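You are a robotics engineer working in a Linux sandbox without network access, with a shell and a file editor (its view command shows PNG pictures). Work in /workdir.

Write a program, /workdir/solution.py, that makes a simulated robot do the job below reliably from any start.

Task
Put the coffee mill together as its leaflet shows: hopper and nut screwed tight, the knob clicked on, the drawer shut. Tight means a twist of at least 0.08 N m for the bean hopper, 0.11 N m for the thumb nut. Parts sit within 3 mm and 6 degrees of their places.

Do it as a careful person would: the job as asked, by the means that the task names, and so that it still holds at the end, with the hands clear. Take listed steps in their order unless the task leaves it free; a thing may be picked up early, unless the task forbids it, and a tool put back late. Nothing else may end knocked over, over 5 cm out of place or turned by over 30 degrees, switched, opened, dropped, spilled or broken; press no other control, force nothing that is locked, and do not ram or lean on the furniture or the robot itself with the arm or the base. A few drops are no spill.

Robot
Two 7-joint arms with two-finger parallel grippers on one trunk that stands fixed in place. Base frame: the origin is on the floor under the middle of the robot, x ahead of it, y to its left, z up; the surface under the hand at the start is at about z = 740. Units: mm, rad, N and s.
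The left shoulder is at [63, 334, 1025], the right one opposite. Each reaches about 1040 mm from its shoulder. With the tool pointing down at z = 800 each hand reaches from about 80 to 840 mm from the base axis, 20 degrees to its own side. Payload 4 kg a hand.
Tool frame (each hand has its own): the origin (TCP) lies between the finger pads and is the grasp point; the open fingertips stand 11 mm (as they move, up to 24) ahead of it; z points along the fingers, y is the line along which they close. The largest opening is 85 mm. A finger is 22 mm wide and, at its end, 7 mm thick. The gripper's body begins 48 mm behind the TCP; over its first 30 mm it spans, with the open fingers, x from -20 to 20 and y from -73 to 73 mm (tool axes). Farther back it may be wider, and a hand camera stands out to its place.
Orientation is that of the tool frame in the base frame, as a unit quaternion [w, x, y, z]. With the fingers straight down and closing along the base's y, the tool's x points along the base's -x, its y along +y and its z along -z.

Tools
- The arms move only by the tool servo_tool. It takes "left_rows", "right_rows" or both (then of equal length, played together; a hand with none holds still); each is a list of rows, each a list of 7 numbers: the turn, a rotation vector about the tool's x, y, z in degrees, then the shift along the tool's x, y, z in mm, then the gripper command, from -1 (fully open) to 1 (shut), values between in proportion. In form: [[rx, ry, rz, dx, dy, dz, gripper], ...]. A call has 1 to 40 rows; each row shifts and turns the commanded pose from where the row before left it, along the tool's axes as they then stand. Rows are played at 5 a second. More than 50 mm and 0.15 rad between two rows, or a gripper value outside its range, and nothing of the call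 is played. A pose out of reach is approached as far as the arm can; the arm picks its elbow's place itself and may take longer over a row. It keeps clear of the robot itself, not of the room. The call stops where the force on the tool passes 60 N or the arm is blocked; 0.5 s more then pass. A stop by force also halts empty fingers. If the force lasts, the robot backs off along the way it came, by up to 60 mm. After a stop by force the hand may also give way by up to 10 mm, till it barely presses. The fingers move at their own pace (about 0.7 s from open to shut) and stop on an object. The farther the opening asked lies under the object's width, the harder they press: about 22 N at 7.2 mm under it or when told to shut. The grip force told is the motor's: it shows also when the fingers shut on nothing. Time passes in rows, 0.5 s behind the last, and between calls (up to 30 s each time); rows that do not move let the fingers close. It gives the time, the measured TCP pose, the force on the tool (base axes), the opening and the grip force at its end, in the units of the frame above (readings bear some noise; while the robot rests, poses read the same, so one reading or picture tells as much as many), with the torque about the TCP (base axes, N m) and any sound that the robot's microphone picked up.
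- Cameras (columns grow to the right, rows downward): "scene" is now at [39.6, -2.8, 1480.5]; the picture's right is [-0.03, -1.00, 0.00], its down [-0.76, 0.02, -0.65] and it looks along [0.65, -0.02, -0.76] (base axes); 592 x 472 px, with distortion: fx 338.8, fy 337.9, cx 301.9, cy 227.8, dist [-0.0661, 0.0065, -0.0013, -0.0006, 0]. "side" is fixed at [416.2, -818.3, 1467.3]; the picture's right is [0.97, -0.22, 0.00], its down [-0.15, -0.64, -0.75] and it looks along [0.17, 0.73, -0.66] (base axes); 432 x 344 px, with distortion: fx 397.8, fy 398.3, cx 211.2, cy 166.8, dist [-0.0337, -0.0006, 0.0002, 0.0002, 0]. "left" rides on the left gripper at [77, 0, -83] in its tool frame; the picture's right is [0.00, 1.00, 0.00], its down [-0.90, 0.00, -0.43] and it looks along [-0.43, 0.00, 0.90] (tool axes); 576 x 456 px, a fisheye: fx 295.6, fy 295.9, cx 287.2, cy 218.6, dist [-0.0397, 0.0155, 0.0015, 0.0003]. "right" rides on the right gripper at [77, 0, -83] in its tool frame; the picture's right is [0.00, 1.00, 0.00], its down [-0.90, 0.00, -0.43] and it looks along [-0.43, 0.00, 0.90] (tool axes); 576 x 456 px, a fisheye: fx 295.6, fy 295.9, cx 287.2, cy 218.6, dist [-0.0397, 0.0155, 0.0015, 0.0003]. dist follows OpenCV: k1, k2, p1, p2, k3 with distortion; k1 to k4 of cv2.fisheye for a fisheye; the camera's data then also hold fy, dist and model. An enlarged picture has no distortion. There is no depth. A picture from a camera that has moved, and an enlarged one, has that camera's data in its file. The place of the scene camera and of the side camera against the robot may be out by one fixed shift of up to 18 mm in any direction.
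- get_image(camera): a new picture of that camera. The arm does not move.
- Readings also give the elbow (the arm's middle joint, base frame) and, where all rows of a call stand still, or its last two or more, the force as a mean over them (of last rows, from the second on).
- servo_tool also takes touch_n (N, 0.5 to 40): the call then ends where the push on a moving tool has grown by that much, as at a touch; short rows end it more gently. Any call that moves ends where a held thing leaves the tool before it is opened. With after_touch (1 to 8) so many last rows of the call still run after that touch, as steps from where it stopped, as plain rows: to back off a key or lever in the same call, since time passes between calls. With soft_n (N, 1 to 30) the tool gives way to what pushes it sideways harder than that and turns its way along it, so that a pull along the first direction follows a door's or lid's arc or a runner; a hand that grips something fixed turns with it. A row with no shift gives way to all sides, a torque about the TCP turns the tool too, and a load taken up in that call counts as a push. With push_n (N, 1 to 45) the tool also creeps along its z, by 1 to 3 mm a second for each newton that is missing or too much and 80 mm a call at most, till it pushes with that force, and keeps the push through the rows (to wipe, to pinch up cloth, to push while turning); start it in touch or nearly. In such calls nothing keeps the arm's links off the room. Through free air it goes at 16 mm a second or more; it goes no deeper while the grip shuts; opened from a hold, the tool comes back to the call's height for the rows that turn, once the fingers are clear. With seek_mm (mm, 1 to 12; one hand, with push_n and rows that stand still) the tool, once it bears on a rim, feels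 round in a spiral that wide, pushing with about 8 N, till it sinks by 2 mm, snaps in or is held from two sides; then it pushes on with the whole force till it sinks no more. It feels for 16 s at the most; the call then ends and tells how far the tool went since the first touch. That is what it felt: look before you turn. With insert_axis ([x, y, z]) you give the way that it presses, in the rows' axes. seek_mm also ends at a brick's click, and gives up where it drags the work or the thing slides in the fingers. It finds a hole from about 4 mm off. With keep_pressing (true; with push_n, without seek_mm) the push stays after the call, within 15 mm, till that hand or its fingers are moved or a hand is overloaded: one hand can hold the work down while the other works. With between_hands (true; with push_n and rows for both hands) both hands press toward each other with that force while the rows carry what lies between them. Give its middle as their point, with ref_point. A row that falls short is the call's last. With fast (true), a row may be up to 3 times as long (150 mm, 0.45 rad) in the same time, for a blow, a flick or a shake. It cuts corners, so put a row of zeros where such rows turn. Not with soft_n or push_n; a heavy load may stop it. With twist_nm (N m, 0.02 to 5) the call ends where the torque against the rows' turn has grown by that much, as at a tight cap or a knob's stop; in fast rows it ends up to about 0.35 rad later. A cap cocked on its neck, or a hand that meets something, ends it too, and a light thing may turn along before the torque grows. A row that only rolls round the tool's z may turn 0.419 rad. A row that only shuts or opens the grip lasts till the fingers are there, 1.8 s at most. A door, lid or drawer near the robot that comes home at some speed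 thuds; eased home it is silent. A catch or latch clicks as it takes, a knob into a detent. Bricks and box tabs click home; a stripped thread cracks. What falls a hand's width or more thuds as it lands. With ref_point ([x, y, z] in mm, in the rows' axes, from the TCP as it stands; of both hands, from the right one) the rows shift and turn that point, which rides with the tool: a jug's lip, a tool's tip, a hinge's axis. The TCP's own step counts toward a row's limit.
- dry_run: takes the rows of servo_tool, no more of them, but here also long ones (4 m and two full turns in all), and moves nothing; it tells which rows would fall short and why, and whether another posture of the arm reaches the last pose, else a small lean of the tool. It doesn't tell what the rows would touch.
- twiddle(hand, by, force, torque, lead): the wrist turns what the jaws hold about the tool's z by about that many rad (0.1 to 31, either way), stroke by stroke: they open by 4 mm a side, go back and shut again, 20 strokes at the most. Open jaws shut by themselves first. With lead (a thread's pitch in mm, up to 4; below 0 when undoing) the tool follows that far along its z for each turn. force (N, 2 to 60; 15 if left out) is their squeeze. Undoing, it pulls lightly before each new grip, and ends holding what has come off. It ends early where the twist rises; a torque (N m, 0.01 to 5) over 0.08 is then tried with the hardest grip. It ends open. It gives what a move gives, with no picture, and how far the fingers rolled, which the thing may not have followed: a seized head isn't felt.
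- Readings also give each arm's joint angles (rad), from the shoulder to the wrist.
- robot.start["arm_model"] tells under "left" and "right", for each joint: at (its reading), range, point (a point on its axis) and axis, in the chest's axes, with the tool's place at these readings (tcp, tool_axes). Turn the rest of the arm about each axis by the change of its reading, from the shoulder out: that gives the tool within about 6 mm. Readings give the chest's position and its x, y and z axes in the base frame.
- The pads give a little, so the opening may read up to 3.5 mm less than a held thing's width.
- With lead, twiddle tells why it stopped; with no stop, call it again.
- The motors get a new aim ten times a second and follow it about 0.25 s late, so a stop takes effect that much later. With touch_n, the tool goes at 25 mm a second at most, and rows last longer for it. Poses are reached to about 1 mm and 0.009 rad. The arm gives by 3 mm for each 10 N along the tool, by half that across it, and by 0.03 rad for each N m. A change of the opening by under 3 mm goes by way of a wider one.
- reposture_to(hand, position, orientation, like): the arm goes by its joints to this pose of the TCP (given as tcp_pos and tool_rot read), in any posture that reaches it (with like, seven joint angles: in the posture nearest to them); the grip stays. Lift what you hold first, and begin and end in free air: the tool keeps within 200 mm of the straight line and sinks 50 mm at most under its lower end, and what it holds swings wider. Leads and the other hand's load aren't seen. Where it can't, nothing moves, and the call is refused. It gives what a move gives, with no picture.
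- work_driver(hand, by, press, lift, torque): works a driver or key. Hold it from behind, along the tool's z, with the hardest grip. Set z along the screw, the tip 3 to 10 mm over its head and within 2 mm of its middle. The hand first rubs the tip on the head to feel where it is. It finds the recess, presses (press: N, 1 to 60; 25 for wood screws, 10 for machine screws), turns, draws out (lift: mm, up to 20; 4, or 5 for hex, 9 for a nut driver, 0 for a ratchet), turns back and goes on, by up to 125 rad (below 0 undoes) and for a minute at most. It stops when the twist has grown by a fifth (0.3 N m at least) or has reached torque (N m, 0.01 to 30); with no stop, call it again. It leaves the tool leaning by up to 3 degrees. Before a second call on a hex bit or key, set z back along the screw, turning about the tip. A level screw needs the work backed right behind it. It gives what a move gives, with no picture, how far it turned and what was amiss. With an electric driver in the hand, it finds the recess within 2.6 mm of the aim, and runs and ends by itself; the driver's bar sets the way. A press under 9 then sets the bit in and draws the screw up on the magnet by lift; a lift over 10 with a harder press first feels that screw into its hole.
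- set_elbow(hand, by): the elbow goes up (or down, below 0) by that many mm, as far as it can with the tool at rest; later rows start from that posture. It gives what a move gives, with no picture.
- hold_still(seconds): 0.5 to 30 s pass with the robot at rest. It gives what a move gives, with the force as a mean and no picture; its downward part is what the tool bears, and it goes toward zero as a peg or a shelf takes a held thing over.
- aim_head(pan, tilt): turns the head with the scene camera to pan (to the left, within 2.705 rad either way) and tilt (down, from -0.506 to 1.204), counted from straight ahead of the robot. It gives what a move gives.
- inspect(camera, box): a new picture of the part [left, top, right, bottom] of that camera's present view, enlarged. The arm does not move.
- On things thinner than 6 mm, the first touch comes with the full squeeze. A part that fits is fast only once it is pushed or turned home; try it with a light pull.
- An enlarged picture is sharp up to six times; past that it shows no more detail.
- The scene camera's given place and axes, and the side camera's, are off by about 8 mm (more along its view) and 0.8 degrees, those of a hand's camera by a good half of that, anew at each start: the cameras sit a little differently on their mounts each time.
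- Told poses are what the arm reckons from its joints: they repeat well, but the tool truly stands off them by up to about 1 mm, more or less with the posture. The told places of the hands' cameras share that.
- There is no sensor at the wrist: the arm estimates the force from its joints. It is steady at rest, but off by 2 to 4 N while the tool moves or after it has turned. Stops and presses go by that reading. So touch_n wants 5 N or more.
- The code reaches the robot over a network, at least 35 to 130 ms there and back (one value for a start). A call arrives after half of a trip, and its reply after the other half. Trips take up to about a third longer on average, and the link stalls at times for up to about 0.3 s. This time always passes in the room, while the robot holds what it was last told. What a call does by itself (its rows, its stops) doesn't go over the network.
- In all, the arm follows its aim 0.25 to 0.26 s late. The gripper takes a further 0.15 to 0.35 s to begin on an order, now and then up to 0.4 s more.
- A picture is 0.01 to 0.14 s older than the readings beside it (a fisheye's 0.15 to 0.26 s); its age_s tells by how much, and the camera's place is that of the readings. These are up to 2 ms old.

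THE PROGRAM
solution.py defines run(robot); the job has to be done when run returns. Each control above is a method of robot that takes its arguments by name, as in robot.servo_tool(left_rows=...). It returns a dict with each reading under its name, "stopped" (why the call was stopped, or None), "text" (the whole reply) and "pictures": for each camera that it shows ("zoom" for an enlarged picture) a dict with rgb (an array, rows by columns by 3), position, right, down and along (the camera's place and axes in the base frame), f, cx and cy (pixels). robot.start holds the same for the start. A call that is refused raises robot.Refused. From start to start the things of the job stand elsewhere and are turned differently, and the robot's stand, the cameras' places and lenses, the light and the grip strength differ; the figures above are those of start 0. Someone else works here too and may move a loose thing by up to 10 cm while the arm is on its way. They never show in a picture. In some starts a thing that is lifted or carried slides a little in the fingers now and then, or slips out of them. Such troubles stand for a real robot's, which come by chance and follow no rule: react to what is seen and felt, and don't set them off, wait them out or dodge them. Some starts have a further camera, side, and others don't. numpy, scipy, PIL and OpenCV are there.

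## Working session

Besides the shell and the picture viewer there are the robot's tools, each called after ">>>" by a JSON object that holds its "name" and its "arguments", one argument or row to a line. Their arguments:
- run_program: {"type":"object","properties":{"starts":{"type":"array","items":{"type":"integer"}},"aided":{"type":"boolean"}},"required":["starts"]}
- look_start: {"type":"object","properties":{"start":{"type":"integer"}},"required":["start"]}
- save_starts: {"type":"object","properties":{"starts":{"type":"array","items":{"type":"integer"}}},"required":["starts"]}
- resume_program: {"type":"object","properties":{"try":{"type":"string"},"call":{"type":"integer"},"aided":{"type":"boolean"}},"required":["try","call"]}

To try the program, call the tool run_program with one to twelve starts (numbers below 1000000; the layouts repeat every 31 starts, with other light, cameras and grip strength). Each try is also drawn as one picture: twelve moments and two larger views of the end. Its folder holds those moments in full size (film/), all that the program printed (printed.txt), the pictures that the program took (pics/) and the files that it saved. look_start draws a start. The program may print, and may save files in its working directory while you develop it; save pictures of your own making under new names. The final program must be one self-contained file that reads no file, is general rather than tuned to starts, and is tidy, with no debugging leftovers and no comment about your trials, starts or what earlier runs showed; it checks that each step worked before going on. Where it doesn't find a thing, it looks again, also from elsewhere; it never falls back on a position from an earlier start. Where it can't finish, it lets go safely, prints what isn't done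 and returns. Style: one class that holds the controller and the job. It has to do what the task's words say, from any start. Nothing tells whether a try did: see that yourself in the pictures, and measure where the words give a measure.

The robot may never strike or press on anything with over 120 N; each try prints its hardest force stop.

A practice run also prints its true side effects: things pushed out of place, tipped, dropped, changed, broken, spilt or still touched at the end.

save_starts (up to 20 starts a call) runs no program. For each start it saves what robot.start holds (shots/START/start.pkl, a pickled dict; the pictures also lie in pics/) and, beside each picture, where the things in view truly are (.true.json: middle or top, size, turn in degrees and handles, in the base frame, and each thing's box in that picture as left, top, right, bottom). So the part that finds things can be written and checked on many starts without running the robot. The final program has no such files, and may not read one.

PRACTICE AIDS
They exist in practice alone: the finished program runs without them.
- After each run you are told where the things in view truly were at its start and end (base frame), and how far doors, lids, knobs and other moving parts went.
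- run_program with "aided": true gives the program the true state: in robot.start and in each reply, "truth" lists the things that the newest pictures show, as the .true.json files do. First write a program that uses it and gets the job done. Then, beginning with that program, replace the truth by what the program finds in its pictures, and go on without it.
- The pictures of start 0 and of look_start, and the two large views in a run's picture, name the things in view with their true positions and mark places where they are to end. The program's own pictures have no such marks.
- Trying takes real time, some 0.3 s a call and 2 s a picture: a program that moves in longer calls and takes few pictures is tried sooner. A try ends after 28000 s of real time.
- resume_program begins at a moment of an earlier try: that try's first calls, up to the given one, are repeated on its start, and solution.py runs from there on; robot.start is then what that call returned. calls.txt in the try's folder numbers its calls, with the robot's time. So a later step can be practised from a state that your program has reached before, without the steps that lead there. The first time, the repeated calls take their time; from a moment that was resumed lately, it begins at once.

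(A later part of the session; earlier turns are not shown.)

>>> {"name": "run_program", "arguments": {
  "starts": [9,33,3,7,8,10,13,15,18,19,40],
  "aided": true
}}

```text
start 9: the program ran to its end; ended at 1558 s after 682 calls; force stops 0; side effects: none; picture: runs/023_start9/film.png
truly, at the start (base frame, mm): mill case middle [618.0, -9.0, 789.0], turned -90.0 degrees; grounds drawer middle [764.0, 165.0, 774.0], turned -70.0 degrees; burr ring middle [600.0, 320.0, 760.0], turned -167.0 degrees; burr spindle middle [598.0, 159.0, 808.0], turned -82.0 degrees; bearing bush middle [451.0, -6.0, 752.0], turned 60.0 degrees; grind setter middle [629.0, -265.0, 761.0], turned -90.0 degrees; crank middle [466.0, -172.0, 752.0], turned 95.0 degrees; bean hopper middle [448.0, 116.0, 773.0], turned -74.0 degrees; thumb nut middle [453.0, -311.0, 749.0], turned 82.0 degrees; crank knob middle [734.0, -289.0, 768.0], turned 136.0 degrees; parts board middle [639.0, -245.0, 751.0], turned -90.0 degrees; parts board middle [668.0, 239.0, 751.0], turned -82.0 degrees
truly, at the end (base frame, mm): mill case middle [364.0, -119.0, 789.0], turned -92.0 degrees; grounds drawer middle [344.0, -118.0, 780.0], turned -92.0 degrees; burr ring middle [363.0, -118.0, 837.0], turned 131.0 degrees; burr spindle middle [364.0, -119.0, 879.0], turned -93.0 degrees; bearing bush middle [364.0, -119.0, 891.0], turned 56.0 degrees; grind setter middle [364.0, -119.0, 907.0], turned -87.0 degrees; crank middle [365.0, -159.0, 925.0], turned -88.0 degrees; bean hopper middle [364.0, -119.0, 859.0], turned 105.0 degrees; thumb nut middle [364.0, -119.0, 938.0], turned -31.0 degrees; crank knob middle [366.0, -199.0, 940.0], turned -27.0 degrees; parts board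 middle [639.0, -245.0, 751.0], turned -90.0 degrees
The coffee mill is put together.

start 33: the program ran to its end; ended at 1611 s after 721 calls; force stops 0; side effects: none; picture: runs/023_start33/film.png
truly, at the start (base frame, mm): mill case middle [734.0, 69.0, 789.0], turned -82.0 degrees; grounds drawer middle [746.0, 253.0, 774.0], turned 174.0 degrees; burr ring middle [563.0, 222.0, 758.0], turned 20.0 degrees; burr spindle middle [632.0, 246.0, 808.0], turned -94.0 degrees; bearing bush middle [698.0, -111.0, 760.0], turned -11.0 degrees; grind setter middle [724.0, -177.0, 761.0], turned -89.0 degrees; crank middle [604.0, -280.0, 761.0], turned -69.0 degrees; bean hopper middle [699.0, 403.0, 781.0], turned 3.0 degrees; thumb nut middle [556.0, 76.0, 749.0], turned -109.0 degrees; crank knob middle [831.0, -213.0, 768.0], turned 102.0 degrees; parts board middle [717.0, 310.0, 751.0], turned -94.0 degrees
truly, at the end (base frame, mm): mill case middle [423.0, -21.0, 789.0], turned -90.0 degrees; grounds drawer middle [403.0, -21.0, 780.0], turned -90.0 degrees; burr ring middle [423.0, -20.0, 837.0], turned -14.0 degrees; burr spindle middle [423.0, -20.0, 879.0], turned 90.0 degrees; bearing bush middle [423.0, -20.0, 891.0], turned 44.0 degrees; grind setter middle [423.0, -21.0, 907.0], turned -177.0 degrees; crank middle [425.0, -60.0, 925.0], turned -88.0 degrees; bean hopper middle [423.0, -21.0, 859.0], turned 138.0 degrees; thumb nut middle [423.0, -20.0, 938.0], turned -16.0 degrees; crank knob middle [426.0, -100.0, 940.0], turned 149.0 degrees
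fit the drawer: the drawer does not sit in the fingers as it should
fit the bush: the bush slipped out of the fingers
fit the setter: the setter slipped out of the fingers
The coffee mill is put together.

start 3: the program ran to its end; ended at 1465 s after 640 calls; force stops 0; side effects: none; picture: runs/023_start3/film.png
truly, at the start (base frame, mm): mill case middle [704.0, -5.0, 789.0], turned -88.0 degrees; grounds drawer middle [764.0, 183.0, 774.0], turned -85.0 degrees; burr ring middle [577.0, 223.0, 760.0], turned 63.0 degrees; burr spindle middle [641.0, 163.0, 808.0], turned -85.0 degrees; bearing bush middle [684.0, -200.0, 760.0], turned 149.0 degrees; grind setter middle [679.0, -265.0, 761.0], turned -90.0 degrees; crank middle [586.0, 93.0, 753.0], turned -179.0 degrees; bean hopper middle [667.0, 349.0, 781.0], turned -158.0 degrees; thumb nut middle [511.0, -79.0, 749.0], turned -94.0 degrees; crank knob middle [659.0, -146.0, 768.0], turned 74.0 degrees; parts board middle [715.0, 240.0, 751.0], turned -85.0 degrees
truly, at the end (base frame, mm): mill case middle [400.0, 62.0, 789.0], turned -91.0 degrees; grounds drawer middle [380.0, 62.0, 780.0], turned -91.0 degrees; burr ring middle [400.0, 62.0, 837.0], turned 31.0 degrees; burr spindle middle [400.0, 62.0, 880.0], turned 81.0 degrees; bearing bush middle [400.0, 62.0, 891.0], turned 178.0 degrees; grind setter middle [400.0, 62.0, 907.0], turned -178.0 degrees; crank middle [402.0, 22.0, 925.0], turned -87.0 degrees; bean hopper middle [400.0, 62.0, 859.0], turned -27.0 degrees; thumb nut middle [400.0, 62.0, 938.0], turned -68.0 degrees; crank knob middle [404.0, -18.0, 940.0], turned -29.0 degrees
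fit the drawer: the fingers met something beside the drawer
The coffee mill is put together.

start 7: the program ran to its end; ended at 1622 s after 689 calls; force stops 0; side effects: none; picture: runs/023_start7/film.png
truly, at the start (base frame, mm): mill case middle [703.0, 44.0, 789.0], turned -92.0 degrees; grounds drawer middle [682.0, 292.0, 774.0], turned 13.0 degrees; burr ring middle [437.0, 277.0, 752.0], turned 52.0 degrees; burr spindle middle [609.0, 185.0, 808.0], turned -90.0 degrees; bearing bush middle [473.0, -184.0, 752.0], turned 128.0 degrees; grind setter middle [684.0, -221.0, 761.0], turned -89.0 degrees; crank middle [743.0, -162.0, 768.0], turned 108.0 degrees; bean hopper middle [831.0, 374.0, 778.0], turned 108.0 degrees; thumb nut middle [577.0, -180.0, 757.0], turned -54.0 degrees; crank knob middle [655.0, -383.0, 761.0], turned 160.0 degrees; parts board middle [693.0, -201.0, 751.0], turned -89.0 degrees; parts board middle [689.0, 255.0, 751.0], turned -90.0 degrees
truly, at the end (base frame, mm): mill case middle [423.0, 0.0, 789.0], turned -90.0 degrees; grounds drawer middle [403.0, 1.0, 780.0], turned -90.0 degrees; burr ring middle [422.0, 0.0, 837.0], turned 21.0 degrees; burr spindle middle [422.0, 0.0, 880.0], turned 80.0 degrees; bearing bush middle [423.0, 1.0, 891.0], turned 157.0 degrees; grind setter middle [422.0, 0.0, 907.0], turned -176.0 degrees; crank middle [425.0, -39.0, 925.0], turned -87.0 degrees; bean hopper middle [423.0, 0.0, 859.0], turned 169.0 degrees; thumb nut middle [422.0, 0.0, 938.0], turned -67.0 degrees; crank knob middle [427.0, -79.0, 940.0], turned -113.0 degrees
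The coffee mill is put together.

start 8: the program ran to its end; ended at 1496 s after 671 calls; force stops 0; side effects: none; picture: runs/023_start8/film.png
truly, at the start (base frame, mm): mill case middle [659.0, -70.0, 789.0], turned -90.0 degrees; grounds drawer middle [462.0, -30.0, 766.0], turned -112.0 degrees; burr ring middle [523.0, 245.0, 760.0], turned 53.0 degrees; burr spindle middle [584.0, 91.0, 808.0], turned -85.0 degrees; bearing bush middle [661.0, -376.0, 760.0], turned -46.0 degrees; grind setter middle [616.0, -307.0, 761.0], turned -95.0 degrees; crank middle [482.0, -167.0, 753.0], turned 62.0 degrees; bean hopper middle [707.0, 148.0, 781.0], turned -176.0 degrees; thumb nut middle [497.0, -423.0, 753.0], turned -9.0 degrees; crank knob middle [645.0, -240.0, 768.0], turned -79.0 degrees; parts board middle [627.0, -288.0, 751.0], turned -95.0 degrees; parts board middle [658.0, 167.0, 751.0], turned -85.0 degrees; coffee mill leaflet middle [861.0, -333.0, 873.0], turned -95.0 degrees
truly, at the end (base frame, mm): mill case middle [383.0, 143.0, 789.0], turned -66.0 degrees; grounds drawer middle [365.0, 134.0, 780.0], turned -66.0 degrees; burr ring middle [383.0, 143.0, 837.0], turned 32.0 degrees; burr spindle middle [383.0, 142.0, 879.0], turned -155.0 degrees; bearing bush middle [384.0, 143.0, 891.0], turned -70.0 degrees; grind setter middle [383.0, 142.0, 907.0], turned -152.0 degrees; crank middle [402.0, 107.0, 925.0], turned -62.0 degrees; bean hopper middle [383.0, 143.0, 859.0], turned -14.0 degrees; thumb nut middle [384.0, 143.0, 938.0], turned 27.0 degrees; crank knob middle [421.0, 72.0, 940.0], turned -83.0 degrees; parts board middle [627.0, -288.0, 751.0], turned -95.0 degrees
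The coffee mill is put together.

start 10: the program ran to its end; ended at 1503 s after 639 calls; force stops 0; side effects: none; picture: runs/023_start10/film.png
truly, at the start (base frame, mm): mill case middle [664.0, 47.0, 789.0], turned -98.0 degrees; grounds drawer middle [487.0, 287.0, 771.0], turned 11.0 degrees; burr ring middle [524.0, 20.0, 752.0], turned 92.0 degrees; burr spindle middle [582.0, 212.0, 808.0], turned -89.0 degrees; bearing bush middle [485.0, -298.0, 760.0], turned 99.0 degrees; grind setter middle [611.0, -210.0, 761.0], turned -91.0 degrees; crank middle [739.0, 201.0, 761.0], turned 62.0 degrees; bean hopper middle [732.0, 424.0, 779.0], turned -22.0 degrees; thumb nut middle [704.0, -115.0, 757.0], turned -171.0 degrees; crank knob middle [584.0, -348.0, 760.0], turned -97.0 degrees; parts board middle [621.0, -191.0, 751.0], turned -91.0 degrees; parts board middle [661.0, 283.0, 751.0], turned -89.0 degrees
truly, at the end (base frame, mm): mill case middle [402.0, -101.0, 789.0], turned -90.0 degrees; grounds drawer middle [382.0, -101.0, 780.0], turned -90.0 degrees; burr ring middle [402.0, -100.0, 837.0], turned 77.0 degrees; burr spindle middle [402.0, -100.0, 880.0], turned 79.0 degrees; bearing bush middle [402.0, -100.0, 891.0], turned 131.0 degrees; grind setter middle [402.0, -100.0, 907.0], turned -177.0 degrees; crank middle [403.0, -140.0, 925.0], turned -88.0 degrees; bean hopper middle [402.0, -101.0, 859.0], turned 109.0 degrees; thumb nut middle [402.0, -100.0, 938.0], turned -57.0 degrees; crank knob middle [405.0, -180.0, 940.0], turned 175.0 degrees; parts board middle [621.0, -191.0, 751.0], turned -91.0 degrees; parts board middle [661.0, 283.0, 751.0], turned -89.0 degrees
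The coffee mill is put together.

start 13: the program ran to its end; ended at 856 s after 494 calls; force stops 0; side effects: none; picture: runs/023_start13/film.png
truly, at the start (base frame, mm): mill case middle [496.0, 134.0, 789.0], turned -89.0 degrees; grounds drawer middle [808.0, 378.0, 771.0], turned 100.0 degrees; burr ring middle [770.0, 183.0, 752.0], turned 113.0 degrees; burr spindle middle [563.0, 317.0, 808.0], turned -89.0 degrees; bearing bush middle [622.0, 150.0, 752.0], turned 151.0 degrees; grind setter middle [622.0, -121.0, 761.0], turned -94.0 degrees; crank middle [697.0, -21.0, 768.0], turned -81.0 degrees; bean hopper middle [591.0, 488.0, 781.0], turned -50.0 degrees; thumb nut middle [704.0, -197.0, 757.0], turned 125.0 degrees; crank knob middle [512.0, -91.0, 768.0], turned -58.0 degrees; parts board middle [642.0, 388.0, 751.0], turned -89.0 degrees; parts board middle [633.0, -102.0, 751.0], turned -94.0 degrees
truly, at the end (base frame, mm): mill case middle [418.0, 60.0, 789.0], turned -91.0 degrees; grounds drawer middle [398.0, 60.0, 780.0], turned -91.0 degrees; burr ring middle [417.0, 60.0, 837.0], turned 96.0 degrees; burr spindle middle [416.0, 274.0, 800.0], turned -34.0 degrees; bearing bush middle [628.0, 152.0, 752.0], turned 151.0 degrees; grind setter middle [622.0, -121.0, 761.0], turned -94.0 degrees; crank middle [697.0, -21.0, 768.0], turned -81.0 degrees; bean hopper middle [591.0, 488.0, 781.0], turned -50.0 degrees; thumb nut middle [704.0, -197.0, 757.0], turned 125.0 degrees; crank knob middle [512.0, -91.0, 768.0], turned -58.0 degrees; parts board middle [642.0, 388.0, 751.0], turned -89.0 degrees
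fit the spindle: the spindle did not stay on the mill
fit the spindle: the fingers met something beside the spindle
fit the spindle: the left hand did not get where it was sent
fit the spindle: the left hand did not get where it was sent
fit the spindle: the left hand did not get where it was sent
fit the spindle: the left hand did not get where it was sent
fit the spindle: the left hand did not get where it was sent
fit the spindle: the left hand did not get where it was sent
Not done: fit the spindle; fit the hopper; fit the bush; fit the setter; fit the crank; fit the nut; fit the knob; set the crank as the leaflet shows it; check that the drawer is shut

start 15: the program ran to its end; ended at 1834 s after 834 calls; force stops 0; side effects: none; picture: runs/023_start15/film.png
truly, at the start (base frame, mm): mill case middle [684.0, -107.0, 789.0], turned -85.0 degrees; grounds drawer middle [515.0, -80.0, 766.0], turned -89.0 degrees; burr ring middle [584.0, 194.0, 760.0], turned 19.0 degrees; burr spindle middle [607.0, 47.0, 808.0], turned -85.0 degrees; bearing bush middle [474.0, -223.0, 752.0], turned 103.0 degrees; grind setter middle [664.0, -369.0, 761.0], turned -86.0 degrees; crank middle [849.0, 56.0, 758.0], turned 69.0 degrees; bean hopper middle [800.0, 252.0, 779.0], turned 54.0 degrees; thumb nut middle [564.0, -173.0, 749.0], turned 129.0 degrees; crank knob middle [541.0, -283.0, 768.0], turned -22.0 degrees; parts board middle [680.0, 125.0, 751.0], turned -85.0 degrees; parts board middle [672.0, -348.0, 751.0], turned -86.0 degrees
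truly, at the end (base frame, mm): mill case middle [421.0, 100.0, 789.0], turned -89.0 degrees; grounds drawer middle [401.0, 100.0, 780.0], turned -89.0 degrees; burr ring middle [420.0, 101.0, 837.0], turned 2.0 degrees; burr spindle middle [421.0, 101.0, 880.0], turned 171.0 degrees; bearing bush middle [421.0, 101.0, 891.0], turned 134.0 degrees; grind setter middle [421.0, 101.0, 907.0], turned -86.0 degrees; crank middle [423.0, 61.0, 925.0], turned -87.0 degrees; bean hopper middle [421.0, 100.0, 859.0], turned 160.0 degrees; thumb nut middle [421.0, 101.0, 938.0], turned -105.0 degrees; crank knob middle [425.0, 21.0, 940.0], turned -19.0 degrees
fit the case: the case does not stand as it should
fit the spindle: the spindle does not go on
The coffee mill is put together.

start 18: the program ran to its end; ended at 1618 s after 698 calls; force stops 0; side effects: none; picture: runs/023_start18/film.png
truly, at the start (base frame, mm): mill case middle [713.0, -18.0, 789.0], turned -89.0 degrees; grounds drawer middle [691.0, 159.0, 774.0], turned -175.0 degrees; burr ring middle [551.0, -31.0, 752.0], turned 18.0 degrees; burr spindle middle [608.0, 169.0, 808.0], turned -90.0 degrees; bearing bush middle [544.0, -382.0, 752.0], turned 41.0 degrees; grind setter middle [679.0, -265.0, 761.0], turned -90.0 degrees; crank middle [732.0, -139.0, 761.0], turned 35.0 degrees; bean hopper middle [852.0, 156.0, 778.0], turned -91.0 degrees; thumb nut middle [541.0, 40.0, 749.0], turned -28.0 degrees; crank knob middle [746.0, -411.0, 760.0], turned 154.0 degrees; parts board middle [689.0, -245.0, 751.0], turned -90.0 degrees
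truly, at the end (base frame, mm): mill case middle [397.0, 59.0, 789.0], turned -84.0 degrees; grounds drawer middle [377.0, 55.0, 780.0], turned -84.0 degrees; burr ring middle [397.0, 59.0, 837.0], turned 38.0 degrees; burr spindle middle [397.0, 59.0, 880.0], turned 90.0 degrees; bearing bush middle [397.0, 59.0, 891.0], turned 91.0 degrees; grind setter middle [397.0, 59.0, 907.0], turned -168.0 degrees; crank middle [404.0, 20.0, 925.0], turned -79.0 degrees; bean hopper middle [397.0, 59.0, 859.0], turned -18.0 degrees; thumb nut middle [397.0, 59.0, 938.0], turned -34.0 degrees; crank knob middle [412.0, -19.0, 940.0], turned 133.0 degrees
fit the drawer: the drawer cannot be put in place as it is held
fit the bush: the bush slipped out of the fingers
The coffee mill is put together.

start 19: the program ran to its end; ended at 1404 s after 625 calls; force stops 0; side effects: none; picture: runs/023_start19/film.png
truly, at the start (base frame, mm): mill case middle [652.0, 81.0, 789.0], turned -89.0 degrees; grounds drawer middle [699.0, 281.0, 774.0], turned -79.0 degrees; burr ring middle [537.0, 113.0, 752.0], turned 95.0 degrees; burr spindle middle [579.0, 247.0, 808.0], turned -79.0 degrees; bearing bush middle [477.0, 129.0, 752.0], turned -107.0 degrees; grind setter middle [613.0, -168.0, 761.0], turned -86.0 degrees; crank middle [446.0, -91.0, 758.0], turned 2.0 degrees; bean hopper middle [536.0, 430.0, 781.0], turned 60.0 degrees; thumb nut middle [659.0, -104.0, 757.0], turned 103.0 degrees; crank knob middle [551.0, -161.0, 768.0], turned -168.0 degrees; parts board middle [644.0, 332.0, 751.0], turned -79.0 degrees; parts board middle [621.0, -147.0, 751.0], turned -86.0 degrees
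truly, at the end (base frame, mm): mill case middle [361.0, 41.0, 789.0], turned -59.0 degrees; grounds drawer middle [344.0, 31.0, 780.0], turned -59.0 degrees; burr ring middle [361.0, 41.0, 837.0], turned 79.0 degrees; burr spindle middle [361.0, 42.0, 880.0], turned 112.0 degrees; bearing bush middle [361.0, 42.0, 891.0], turned -122.0 degrees; grind setter middle [361.0, 42.0, 907.0], turned -145.0 degrees; crank middle [384.0, 9.0, 925.0], turned -55.0 degrees; bean hopper middle [361.0, 41.0, 859.0], turned 171.0 degrees; thumb nut middle [361.0, 42.0, 938.0], turned 78.0 degrees; crank knob middle [407.0, -24.0, 940.0], turned 76.0 degrees; parts board middle [644.0, 332.0, 751.0], turned -79.0 degrees; parts board middle [621.0, -147.0, 751.0], turned -86.0 degrees
The coffee mill is put together.

start 40: the program ran to its end; ended at 1857 s after 833 calls; force stops 0; side effects: none; picture: runs/023_start40/film.png
truly, at the start (base frame, mm): mill case middle [618.0, -9.0, 789.0], turned -90.0 degrees; grounds drawer middle [764.0, 165.0, 774.0], turned -70.0 degrees; burr ring middle [600.0, 320.0, 760.0], turned -167.0 degrees; burr spindle middle [598.0, 159.0, 808.0], turned -82.0 degrees; bearing bush middle [451.0, -6.0, 752.0], turned 60.0 degrees; grind setter middle [629.0, -265.0, 761.0], turned -90.0 degrees; crank middle [466.0, -172.0, 752.0], turned 95.0 degrees; bean hopper middle [448.0, 116.0, 773.0], turned -74.0 degrees; thumb nut middle [453.0, -311.0, 749.0], turned 82.0 degrees; crank knob middle [734.0, -289.0, 768.0], turned 136.0 degrees; parts board middle [639.0, -245.0, 751.0], turned -90.0 degrees; coffee mill leaflet middle [875.0, -270.0, 873.0], turned -90.0 degrees
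truly, at the end (base frame, mm): mill case middle [363.0, -119.0, 789.0], turned -90.0 degrees; grounds drawer middle [343.0, -119.0, 780.0], turned -90.0 degrees; burr ring middle [363.0, -119.0, 837.0], turned 135.0 degrees; burr spindle middle [363.0, -119.0, 880.0], turned -91.0 degrees; bearing bush middle [364.0, -119.0, 891.0], turned 44.0 degrees; grind setter middle [363.0, -119.0, 907.0], turned -88.0 degrees; crank middle [367.0, -159.0, 925.0], turned -85.0 degrees; bean hopper middle [363.0, -119.0, 859.0], turned 109.0 degrees; thumb nut middle [363.0, -119.0, 938.0], turned -169.0 degrees; crank knob middle [370.0, -199.0, 940.0], turned -34.0 degrees; parts board middle [639.0, -245.0, 751.0], turned -90.0 degrees
fit the case: the case does not stand as it should
fit the case: the case does not stand as it should
fit the case: the case slipped out of the fingers
fit the crank: the fingers met something beside the crank
fit the knob: the knob slipped out of the fingers
The coffee mill is put together.
```

```bash
cd /workdir; grep -n "DONE 4" -A70 runs/023_start13/out.txt | cut -c1-220
```

```text
61:== DONE 4 fit the ring call 237 clock 436.3 real 725
62-locate spindle left spindle 1.17 [563.7 316.3 809.1] 1 0 <563 317 808 y-89 t0>
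63-plan spindle left direct 451
64-mill left 1.82 [420.   59.7 739.9] -90.4 <420 61 789 y-90 t0>
65-  measure ring left 0.74 [-0.3  0.1 86. ] -15.4 0.5 <420 61 837 y98 t0>
66-  last look 0.6 tool 0 lean 0 7.0
67-  shut 6.7 7.0 25.1 [-0.3  0.2 -0.4] [-0.5 -1.6 -0.1]
68-  grip spindle 0.41 [11.2  0.2 10.6] [ 0.1 -4.2 -0.1] opening 5.5
69-  grip spindle 0.48 [-12.2   0.    4.7] [  0.4 -30.7   1. ] opening 5.5
70-  grip spindle 0.65 [-9.9 -0.1 11.3] [-0.1 -4.1 -0.1] opening 5.2
71-  grip spindle 0.61 [-10.9  -0.    4.8] [ 0.1 -0.8 -0.2] opening 5.2
72-  mill stands 2.52 [0.1 0.9 0. ] 0.1
73-  lowered [ 1.5 -0.1 -0.3] [ 1.8 -2.4  2.6]
74-  measure spindle left 0.17 [ 1.6  2.4 89.8] 86.5 0.2 <596 142 763 y-71 t105>
75-!! fit the spindle the spindle did not stay on the mill 509
76-  measure spindle left 0.2 [ 1.5  2.8 94.6] -3.4 0.5 <596 142 763 y-71 t105>
77-  lead spindle True False 0.17 [554.1 139.5 800. ] <596 142 763 y-71 t105>
78-locate spindle left spindle 0.49 [556.4 134.1 750.4] 107 97 <596 142 763 y-71 t105>
79-  lead spindle True False 0.14 [ 194.1 -155.1  804.1] <596 142 763 y-71 t105>
80-  lead spindle True True 0.29 [608.7 155.2 747.8] <596 142 763 y-71 t105>
81-locate spindle left spindle 0.57 [602.  147.7 808.2] 4 3 <596 142 763 y-71 t105>
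82-  lead spindle True True 0.27 [607.3 151.8 755.3] <596 142 763 y-71 t105>
83-locate spindle left spindle 0.84 [598.2 141.7 761.1] 109 102 <596 142 763 y-71 t105>
84-plan spindle left staged 602
85-  last look 0.39 tool 47 lean 60 10.0
86-!! fit the spindle the fingers met something beside the spindle 615
87-locate spindle left spindle 0.81 [598.5 141.8 760.6] 108 102 <596 142 763 y-71 t105>
88-plan spindle left staged 636
89-  last look 0.28 tool 48 lean 60 10.0
90-  shut 9.9 10.0 24.7 [-0.5 -0.3 -0.1] [ 0.1 -0.4 -1.7]
91-  grip spindle 0.4 [ 0.7 -0.1 -0.2] [-0.3  0.6 -0.2] opening 9.9
92-  grip spindle 0.37 [0.2 0.2 0. ] [-0.1 -1.7  0.2] opening 9.6
93-  lowered [-0.5 -1.2 -0.3] [ 0.2 -0.2  2.5]
94-    TEXT 349 left hand out of reach, approached as far as the arm can: row 5 (row 5: joint 5, 7 at its end (1 is at the shoulder); short by 1.0 mm and 0.105 rad)
95-    TEXT 350 left hand out of reach, approached as far as the arm can: row 1 (row 1: joint 5, 7 at its end (1 is at the shoulder); short by 2.0 mm and 0.122 rad)
96-locate spindle left spindle 1.33 [416.7 274.1 800.3] 55 0 <416 274 800 y-34 t0>
97-plan spindle left direct 679
98-    TEXT 356 left hand out of reach, approached as far as the arm can: row 18 (row 18: joint 5, 7 at its end (1 is at the shoulder); short by 1.0 mm and 0.105 rad)
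99-    TEXT 357 left hand out of reach, approached as far as the arm can: row 1 (row 1: joint 5, 7 at its end (1 is at the shoulder); short by 1.0 mm and 0.122 rad)
100-mill left 1.7 [418.2  59.3 740.1] -90.7 <418 60 789 y-91 t0>
101-    TEXT 359 left hand out of reach, approached as far as the arm can: row 3 (row 3: joint 5, 7 at its end (1 is at the shoulder); short by 18.0 mm and 0.07 rad)
102-    TEXT 360 left hand out of reach, approached as far as the arm can: row 1 (row 1: joint 5, 7 at its end (1 is at the shoulder); short by 10.0 mm and 0.035 rad)
103-    TEXT 362 left hand out of reach, approached as far as the arm can: row 1 (row 1: joint 5, 7 at its end (1 is at the shoulder); short by 2.0 mm and 0.122 rad)
104-    TEXT 363 left hand out of reach, approached as far as the arm can: row 1 (row 1: joint 5, 7 at its end (1 is at the shoulder); short by 2.0 mm and 0.122 rad)
105-  measure ring left 0.63 [ 1.2  1.  88.6] -15.8 0.8 <417 60 837 y96 t0>
106-    TEXT 365 left hand out of reach, approached as far as the arm can: row 1 (row 1: joint 5, 7 at its end (1 is at the shoulder); short by 33.0 mm and 0.017 rad)
107-    TEXT 366 left hand out of reach, approached as far as the arm can: row 1 (row 1: joint 5, 7 at its end (1 is at the shoulder); short by 33.0 mm and 0.017 rad)
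108-!! fit the spindle the left hand did not get where it was sent 693
109-    TEXT 367 left hand out of reach, approached as far as the arm can: row 5 (row 5: joint 5, 7 at its end (1 is at the shoulder); short by 21.0 mm and 0.035 rad)
110-    TEXT 368 left hand out of reach, approached as far as the arm can: row 1 (row 1: joint 5, 7 at its end (1 is at the shoulder); short by 24.0 mm and 0.035 rad)
111-    TEXT 369 left hand out of reach, approached as far as the arm can: row 1 (row 1: joint 5, 7 at its end (1 is at the shoulder); short by 23.0 mm and 0.035 rad)
112-    TEXT 370 left hand out of reach, approached as far as the arm can: row 1 (row 1: joint 5, 7 at its end (1 is at the shoulder); short by 24.0 mm and 0.035 rad)
113-    TEXT 375 left hand out of reach, approached as far as the arm can: row 17 (row 17: joint 5, 7 at its end (1 is at the shoulder); short by 1.0 mm and 0.14 rad)
114-    TEXT 376 left hand out of reach, approached as far as the arm can: row 1 (row 1: joint 5, 7 at its end (1 is at the shoulder); short by 0.0 mm and 0.122 rad)
115-locate spindle left spindle 1.41 [417.2 274.  799.8] 56 0 <416 274 800 y-34 t0>
116-plan spindle left direct 710
117-    TEXT 380 left hand out of reach, approached as far as the arm can: row 5 (row 5: joint 5, 7 at its end (1 is at the shoulder); short by 2.0 mm and 0.07 rad)
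118-    TEXT 381 left hand out of reach, approached as far as the arm can: row 1 (row 1: joint 5, 7 at its end (1 is at the shoulder); short by 1.0 mm and 0.122 rad)
119-mill left 2.89 [418.6  58.9 740.7] -90.9 <418 60 789 y-91 t0>
120-    TEXT 383 left hand out of reach, approached as far as the arm can: row 1 (row 1: joint 5, 7 at its end (1 is at the shoulder); short by 11.0 mm and 0.035 rad)
121-    TEXT 384 left hand out of reach, approached as far as the arm can: row 2 (row 2: joint 5, 7 at its end (1 is at the shoulder); short by 21.0 mm and 0.07 rad)
122-    TEXT 386 left hand out of reach, approached as far as the arm can: row 1 (row 1: joint 5, 7 at its end (1 is at the shoulder); short by 2.0 mm and 0.122 rad)
123-    TEXT 387 left hand out of reach, approached as far as the arm can: row 1 (row 1: joint 5, 7 at its end (1 is at the shoulder); short by 2.0 mm and 0.122 rad)
124-  measure ring left 0.67 [ 1.   0.1 88.4] -16.1 1.0 <417 60 837 y96 t0>
125-    TEXT 389 left hand out of reach, approached as far as the arm can: row 1 (row 1: joint 5, 7 at its end (1 is at the shoulder); short by 33.0 mm and 0.017 rad)
126-    TEXT 390 left hand out of reach, approached as far as the arm can: row 1 (row 1: joint 5, 7 at its end (1 is at the shoulder); short by 33.0 mm and 0.017 rad)
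127-!! fit the spindle the left hand did not get where it was sent 724
128-    TEXT 391 left hand out of reach, approached as far as the arm can: row 5 (row 5: joint 5, 7 at its end (1 is at the shoulder); short by 28.0 mm and 0.052 rad)
129-    TEXT 392 left hand out of reach, approached as far as the arm can: row 1 (row 1: joint 5, 7 at its end (1 is at the shoulder); short by 25.0 mm and 0.035 rad)
130-    TEXT 393 left hand out of reach, approached as far as the arm can: row 1 (row 1: joint 5, 7 at its end (1 is at the shoulder); short by 24.0 mm and 0.035 rad)
131-    TEXT 394 left hand out of reach, approached as far as the arm can: row 1 (row 1: joint 5, 7 at its end (1 is at the shoulder); short by 25.0 mm and 0.035 rad)
```

```bash
cd /workdir; cat dev/off.py; for s in 15 40 33 18 3; do echo "=== $s"; grep -n '!!' -B9 runs/023_start$s/out.txt | cut -c1-200; done
```

```text
import sys,pickle,glob,json,time,os
open('/tmp/all.py','w').write(''.join(open(f).read() for f in sorted(glob.glob('/workdir/src/[a-z]_*.py'))));exec(compile(open('/tmp/all.py').read(),'/tmp/all.py','exec'))
np.set_printoptions(precision=2,suppress=True,linewidth=170)
LONG = {'mill case': 'case', 'grounds drawer': 'drawer', 'burr ring': 'ring', 'burr spindle': 'spindle', 'bean hopper': 'hopper',
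        'bearing bush': 'bush', 'grind setter': 'setter', 'crank': 'crank', 'thumb nut': 'nut', 'crank knob': 'knob'}
def true_pose(t):
    return pose(t['centre']) @ turn(Z, t['yaw']) @ turn(X, t['tilt'] if t['tilt'] > 60 else 0) @ pose(-MIDDLE[LONG[t['name']]])
def unpack(v): return dict(v,rgb=cv2.imdecode(v['png'],1),cache={},screens=[(fingers(85),v['tool'])])
def load(s):
    D=pickle.load(open(sorted(glob.glob(f'/workdir/runs/0[01][019]_start{s}/log.pkl'))[-1],'rb'))
    V={}
    for e in D['log']: V.setdefault(e['tag'],[]).append(dict(unpack(e['v']),h=e['h']))
    for h in HANDS:
        n=np.median([warmth(v)[20:440:12,::12] for v in V['survey'] if v['h']==h])
        for v in sum(V.values(),[]):
            if v['h']==h: v['neutral']=n
    for v in V['survey']: v['screens']=[]
    return V,{LONG.get(t['name'],'board%d'%t['centre'][1]):t for t in D['truth'] if 'leaf' not in t['name']}
def overlay(view,items,gamma=.7,spacing=1.0):
    im=(255*(view['rgb']/255.)**gamma).astype(np.uint8).copy()
    for m,T in items:
        p,uv,n=outline(m,T,view,spacing)
        for u in uv: cv2.circle(im,tuple(np.round(u*16).astype(int)),14,(0,255,0),-1,cv2.LINE_AA,4)
    return im
def sheet(ims,cols=3,size=None,out='/tmp/m.png'):
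    if size: ims=[cv2.resize(i,(size,int(size*i.shape[0]/i.shape[1])),interpolation=cv2.INTER_AREA) for i in ims]
    h=max(i.shape[0] for i in ims);w=max(i.shape[1] for i in ims)
    W=np.zeros((h*((len(ims)+cols-1)//cols),w*min(cols,len(ims)),3),np.uint8)
    for k,i in enumerate(ims): W[h*(k//cols):h*(k//cols)+i.shape[0],w*(k%cols):w*(k%cols)+i.shape[1]]=i
    cv2.imwrite(out,W[...,::-1])
def say(*a): print(*a)
def job(T=None):
    j=CoffeeMillJob.__new__(CoffeeMillJob);j.places={n:true_pose(t) for n,t in (T or {}).items() if n in MODEL};j.fixtures=[];j.joined=[];j.held={h:None for h in HANDS};j.mount=dict(TOLD_MOUNT);return j
def gfit(build,x0,sig,reaches=(3,2,1.3,.8,.5,.35,.3),spacing=1.5,verbose=False):
    """general fit: build(x)-> list of (model,T,view); x dict or array"""
    x=np.array(x0,float);x0=x.copy();sig=np.array(sig,float)
    for reach in reaches:
        base=build(x);S=[]
        for m,T,v in base:
            eye=apply(inv(T),v['eye'][:3,3]);p,t=edges(m,eye,spacing);idx=np.flatnonzero(unhidden(m,p,eye))
            pw=apply(T,p[idx]);uv=pixels(v,pw);ok=(uv>4).all(1)&(uv<np.array(v['rgb'].shape[1::-1])-5).all(1)
            for o,pl in v['screens']: ok&=unhidden(o,apply(inv(pl),pw),apply(inv(pl),v['eye'][:3,3]))
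            idx=idx[ok];pw=pw[ok];uv=uv[ok];al=unit(pixels(v,pw+.1*t[idx]@T[:3,:3].T)-uv);n=np.c_[-al[:,1],al[:,0]]
            off,pl,sc=edge_offsets(v,pw,uv,n,reach);S.append((idx,uv,n,off,pl,sc,len(p)))
        J=[]
        for i in range(len(x)):
            col=None
            for eps in(1e-4,-1e-4):
                y=x.copy();y[i]+=eps;c=[]
                for (m,T,v),(idx,uv,n,off,pl,sc,N) in zip(build(y),S):
                    p,t=edges(m,apply(inv(T),v['eye'][:3,3]),spacing)
                    if len(p)!=N: c=None;break
                    c.append(((pixels(v,apply(T,p[idx]))-uv)*n).sum(1)/sc/eps)
                if c is not None: col=np.concatenate(c);break
            J.append(col)
        J=np.array(J).T;off=np.concatenate([s[3] for s in S]);pl=np.concatenate([s[4] for s in S]);miss=off
        for _ in range(8):
            w=pl/(1+(miss/(.6*reach))**2)**2/reach**2*.3
            H=J.T*w@J+np.diag(sig**-2.);st=np.linalg.solve(H,J.T*w@off-(x-x0)/sig**2);miss=off-J@st
        x=x+st
        share=np.mean(pl*np.exp(-.5*(miss/(.7*reach))**2))
        if verbose: print(reach,round(share,3),x)
    return x,np.sqrt(np.diag(np.linalg.inv(H))),share
def rect(view,T,us,vs,res=8,gamma=.6,gridmm=5):
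    "picture mapped on the xy plane of T"
    u=np.arange(us[0],us[1],1/res);v=np.arange(vs[1],vs[0],-1/res);P=np.dstack([*np.meshgrid(u,v),np.zeros((len(v),len(u)))])
    im=cv2.remap(view['rgb'],pixels(view,apply(T,P)).astype(np.float32),None,1);im=(255*(im/255.)**gamma).astype(np.uint8).copy()
    for a in range(int(np.ceil(us[0]/gridmm))*gridmm,int(us[1]),gridmm):
        for b in range(int(np.ceil(vs[0]/gridmm))*gridmm,int(vs[1]),gridmm):
            p=(int((a-us[0])*res),int((vs[1]-b)*res));cv2.circle(im,p,1,(255,0,0) if a and b else (0,255,255),-1)
        if a%(2*gridmm)==0: cv2.putText(im,str(a),(int((a-us[0])*res)-6,im.shape[0]-4),0,.35,(255,255,0))
    for b in range(int(np.ceil(vs[0]/gridmm/2))*gridmm*2,int(vs[1]),2*gridmm): cv2.putText(im,str(b),(0,int((vs[1]-b)*res)+4),0,.35,(255,255,0))
    return im
def sideplane(view,T):
    e=apply(inv(T),view['eye'][:3,3]);return T@turn(Z,heading(e)+90)@turn(X,90)
def film(run):
    out=[];f=open(f'/workdir/runs/{run}/views.pkl','rb')
    for _ in range(5000):
        try: out.append(pickle.load(f))
        except Exception: break
    return out
def opened(v):
    sc=[(fingers(v['opening']),v['tool'])]+([(MODEL[v['held'][0]],v['tool']@v['held'][1])] if v['held'] else [])
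    return dict(v,rgb=cv2.imdecode(v['png'],1),cache={},screens=sc)
=== 15
19-  grip case 0.46 [ 0.4 -0.   1.4] [ 0.1 -5.5  1.1] opening 53.5
20-  grip case 0.3 [ 0.2 -0.2  2.7] [-0.1 -8.2  1.6] opening 52.8
21-  grip case 0.52 [-0.5  0.1  0.8] [-0.9  0.2  3.7] opening 52.8
22-  lowered [-0.5 -0.1  0.4] [ 0.6 -3.8 -7.6]
23-  true up right 0.0 [26.7 30.8 32.5 36.7 42.1 45.6 47.9 45.3 43.6 39.9 35.6 34.1 30.8]
24-  true up right 0.08 [24.3 25.  26.6 28.8 33.2 37.7 47.8 48.1 38.3 35.1 32.  26.6 24.9]
25-  true up left 0.07 [27.8 31.8 32.  34.9 34.  36.9 39.6 39.9 35.6 35.5 31.4 31.3 29.2]
26-  true up left 0.15 [24.5 24.4 24.  26.6 33.3 35.6 40.4 45.  39.1 35.9 34.6 34.9 33.9]
27-case stands 0.99 [419.2  99.3 740.3] -89.8 <420 100 789 y-90 t0>
28:!! fit the case the case does not stand as it should 182
--
106-  lowered [ 0.8 -0.9  4.1] [0.6 0.4 0.1]
107-  lowered [ 0.2 -0.1  4.5] [-0.4  1.4  0.5]
108-  lowered [ 1.1 -1.6  4.1] [1.6 0.9 0.6]
109-  lowered [ 1.1 -0.1  4.2] [0.9 0.3 1.1]
110-  lowered [ 0.5 -1.3  3.9] [1.1 0.5 0.7]
111-  lowered [ 1.  -0.5  4.3] [1.4 0.6 0.5]
112-  lowered [ 0.8 -0.9  4.2] [ 0.4 -0.8  0.6]
113-  lowered [0.6 0.2 4.4] [-0.3  0.3 -0.4]
114-  lowered [ 0.1 -0.6  4.2] [0.4 0.8 1. ]
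115:!! fit the spindle the spindle does not go on 665
=== 40
18-  grip case 0.59 [-0.2  0.   0. ] [-0.2 -1.7 -0.1] opening 54.0
19-  grip case 0.56 [0.4 0.1 0.3] [-0.  -4.9 -0.3] opening 54.0
20-  grip case 0.56 [ 0.1 -0.   0. ] [-0.  -0.3 -0.1] opening 54.0
21-  lowered [ 0.5 -0.4 -0.1] [-0.5  0.8 -2.5]
22-  true up right 0.01 [33.4 33.7 37.2 41.7 44.  44.1 49.3 46.2 44.6 42.4 35.2 33.8 33. ]
23-  true up right 0.02 [27.9 23.9 24.7 29.8 31.3 40.5 49.1 46.7 40.  32.7 27.7 26.  28.5]
24-  true up left -0.22 [40.8 41.2 41.5 44.4 46.3 45.  43.9 42.6 40.7 37.1 34.8 33.5 31.1]
25-  true up left 0.17 [28.3 29.8 28.7 30.5 33.3 39.2 45.6 49.3 47.4 40.5 35.5 34.2 28.6]
26-case stands 0.99 [ 360.5 -120.4  740.9] -89.6 <360 -119 789 y-90 t0>
27:!! fit the case the case does not stand as it should 182
--
32-  grip case 0.59 [-0.4  0.1 -0.7] [-0.1 -0.9 -0.4] opening 53.5
33-  grip case 0.57 [ 0.  0. -0.] [ 0.  -0.1 -0. ] opening 53.5
34-  lowered [-0.4 -0.4  3.4] [-1.8 -1.8 -7.8]
35-  lowered [-0.  -0.6  3.4] [-0.8 -0.2 -6.4]
36-  true up right -0.08 [31.7 35.6 42.5 45.6 46.4 46.7 47.9 45.7 43.  37.9 34.2 33.  31.1]
37-  true up right -0.0 [26.7 27.8 30.  31.5 35.5 42.9 48.3 40.5 31.8 26.9 26.9 26.1 24.3]
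38-  true up left -0.04 [33.1 35.6 36.  37.4 42.3 46.6 45.5 44.9 43.9 39.2 39.5 35.5 31.9]
39-  true up left 0.0 [27.1 29.5 27.8 33.2 37.4 44.5 45.  43.8 42.2 41.3 36.2 33.7 31.1]
40-case stands 0.92 [ 359.7 -120.6  741. ] -85.9 <360 -119 789 y-86 t0>
41:!! fit the case the case does not stand as it should 277
42-locate case right case 1.36 [ 359.7 -120.6  788. ] -86 0 <360 -119 789 y-86 t0>
43-plan case right direct 303
44-  last look 0.61 tool 0 lean 0 53.8
45-  shut 54.0 53.8 29.7 [-0.3 -0.4  0.1] [-0.5  0.1 -1.6]
46:!! fit the case the case slipped out of the fingers 318
--
138-  grip setter 0.68 [-0.6  0.1 -0.3] [ 0.7 -0.2 -0.2] opening 37.9
139-  grip setter 0.67 [ 0.1 -0.1 -0.1] [ 0.3 -0.2  0.1] opening 37.9
140-  mill stands 2.24 [-0.1  0.8 -0. ] 0.3
141-  lowered [-0.6  0.6 -1.4] [-0.8 -1.9  3.1]
142-  measure setter right 0.72 [ -1.3   0.2 161.4] 44.8 0.4 <364 -118 907 y-45 t0>
143-== DONE 8 fit the setter call 475 clock 977.0 real 1473
144-locate crank right crank 1.19 [ 466.  -172.4  750.7] 95 90 <466 -172 752 y95 t90>
145-plan crank right staged 990
146-  last look 0.51 tool 1 lean 90 8.2
147:!! fit the crank the fingers met something beside the crank 1002
--
212-  crank off by 1.4 <392 -147 925 y-46 t0>
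213-locate knob right knob 1.43 [ 733.6 -289.7  767.2] 0 0 <734 -289 768 y136 t0>
214-plan knob right direct 1616
215-mill right 2.07 [ 363.2 -119.7  739.6] -90.0 <363 -119 789 y-90 t0>
216-  measure crank right 0.53 [ -0.7   2.1 171.9] -46.8 0.4 <392 -147 925 y-46 t0>
217-  last look 0.89 tool 15 lean 15 32.0
218-  shut 31.7 32.0 29.9 [ 0.8 -0.2 -0.7] [-0.1  0.5  0.8]
219-  grip knob 0.72 [ 0.4 -0.1 -0.1] [-0.1  0.1  0.1] opening 31.7
220-    STOP 722 servo_tool stopped in row 9 (right hand): the held thing left the tool; the commanded pose is now the measured one
221:!! fit the knob the knob slipped out of the fingers 1650
=== 33
26-case stands 1.48 [419.  -20.3 739.8] -90.4 <419 -20 789 y-90 t0>
27-== DONE 2 fit the case call 112 clock 188.6 real 376
28-locate drawer left drawer 1.34 [746.4 253.3 773.1] 174 0 <746 253 774 y174 t0>
29-plan drawer left direct 209
30-mill left 2.16 [418.3 -19.9 740. ] -90.2 <419 -20 789 y-90 t0>
31-  last look 0.54 tool 0 lean 0 8.0
32-  shut 7.9 8.0 28.0 [ 0.3  0.2 -0.4] [-1.4 -0.1 -3.9]
33-  grip drawer 0.43 [-0.2  0.1 -0.2] [ 0.2  0.5 -0. ] opening 7.9
34-  grip drawer 0.2 [-11.7   0.   -2.5] [ 0.4 36.  -0.1] opening 7.9
35:!! fit the drawer the drawer does not sit in the fingers as it should 244
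--
91-mill right 1.83 [423.7 -20.9 739.8] -90.3 <423 -21 789 y-90 t0>
92-  measure hopper right 0.6 [-0.3 -0.4 84.7] -41.5 0.1 <423 -21 859 y138 t0>
93-== DONE 6 fit the hopper call 338 clock 701.0 real 1045
94-locate bush right bush 1.22 [ 698.6 -110.7  759.7] 0 1 <698 -111 760 y-11 t0>
95-plan bush right direct 714
96-mill right 2.04 [423.3 -20.3 739.8] -90.4 <423 -21 789 y-90 t0>
97-  measure spindle right 0.78 [-0.4 -0.1 78.9] 45.2 0.1 <422 -20 879 y-136 t0>
98-  last look 0.87 tool 1 lean 0 25.9
99-  shut 25.6 25.9 28.1 [0.4 0.2 0.2] [-0.3  0.3  0.9]
100:!! fit the bush the bush slipped out of the fingers 746
--
115-  measure bush right 0.84 [ -0.4   0.1 139.7] 165.5 0.5 <423 -20 891 y42 t0>
116-== DONE 7 fit the bush call 408 clock 833.2 real 1223
117-locate setter right setter 1.31 [ 724.3 -177.5  760.5] 1 0 <724 -177 761 y-89 t0>
118-plan setter right direct 845
119-mill right 2.08 [423.4 -20.5 739.8] -90.4 <423 -21 789 y-90 t0>
120-  measure spindle right 0.75 [-0.9  0.1 79.1] 45.0 0.2 <423 -20 879 y-136 t0>
121-  last look 0.76 tool 0 lean 0 37.4
122-  shut 38.0 37.4 27.6 [-0.   0.4 -0.1] [ 1.4 -0.3  1.9]
123-  grip setter 0.69 [-0.5  0.  -0. ] [-0.4 -0.1 -0. ] opening 38.0
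124:!! fit the setter the setter slipped out of the fingers 877
=== 18
27-  true up left 0.04 [23.9 27.8 28.5 29.1 34.7 39.3 50.  48.4 39.3 39.1 35.7 30.8 26.8]
28-case stands 1.25 [395.4  58.6 739.6] -83.4 <395 58 789 y-83 t0>
29-== DONE 2 fit the case call 113 clock 201.3 real 399
30-locate drawer left drawer 1.25 [690.5 159.3 772. ] -175 1 <691 159 774 y-175 t0>
31-plan drawer left direct 214
32-mill left 1.93 [394.9  57.1 740.5] -83.3 <395 58 789 y-83 t0>
33-  last look 0.54 tool 1 lean 0 8.0
34-  shut 8.1 8.0 20.0 [-0.9 -0.4  0.5] [-1.2 -0.5  0. ]
35-  grip drawer 0.41 [ 0.  -0.1 -0.4] [-0.2  0.1  0. ] opening 8.1
36:!! fit the drawer the drawer cannot be put in place as it is held 237
--
94-  measure hopper left 0.53 [-0.  -0.1 84.8] -17.6 0.2 <397 59 859 y-18 t0>
95-== DONE 6 fit the hopper call 338 clock 691.8 real 1082
96-locate bush right bush 1.09 [ 543.9 -381.   751.8] 0 0 <544 -382 752 y41 t0>
97-plan bush right direct 712
98-mill right 2.23 [397.3  58.4 739.9] -83.5 <397 59 789 y-84 t0>
99-  measure spindle right 0.71 [ 0.1 -1.1 77.3] -38.3 0.4 <397 58 879 y-128 t0>
100-  last look 0.9 tool 0 lean 0 25.9
101-  shut 26.1 25.9 19.4 [ 0.4  0.5 -0.3] [ 0.   0.8 -0.1]
102-  grip bush 0.86 [ 0.5 -0.  -0.8] [-0.1  0.1  0. ] opening 26.1
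103:!! fit the bush the bush slipped out of the fingers 752
=== 3
22-  true up right -0.05 [30.8 31.5 37.6 40.1 40.8 44.6 45.5 41.9 37.5 35.6 33.5 31.5 29.2]
23-  true up right 0.14 [23.6 22.3 23.4 25.1 28.  37.2 45.5 50.7 35.9 29.9 28.1 25.7 22.3]
24-  true up left 0.2 [30.6 30.1 29.7 36.1 39.1 41.8 41.2 48.2 47.6 43.3 39.2 35.2 32.9]
25-  true up left 0.0 [25.1 24.8 26.8 31.  34.3 40.1 48.7 40.2 35.  32.6 28.  27.2 26.8]
26-case stands 1.32 [400.   61.9 739.6] -90.1 <400 62 789 y-90 t0>
27-== DONE 2 fit the case call 112 clock 196.8 real 394
28-locate drawer left drawer 1.01 [764.6 183.7 765.2] 95 179 <764 183 774 y-85 t0>
29-plan drawer left staged 209
30-  last look 0.48 tool 15 lean 165 19.2
31:!! fit the drawer the fingers met something beside the drawer 223
```

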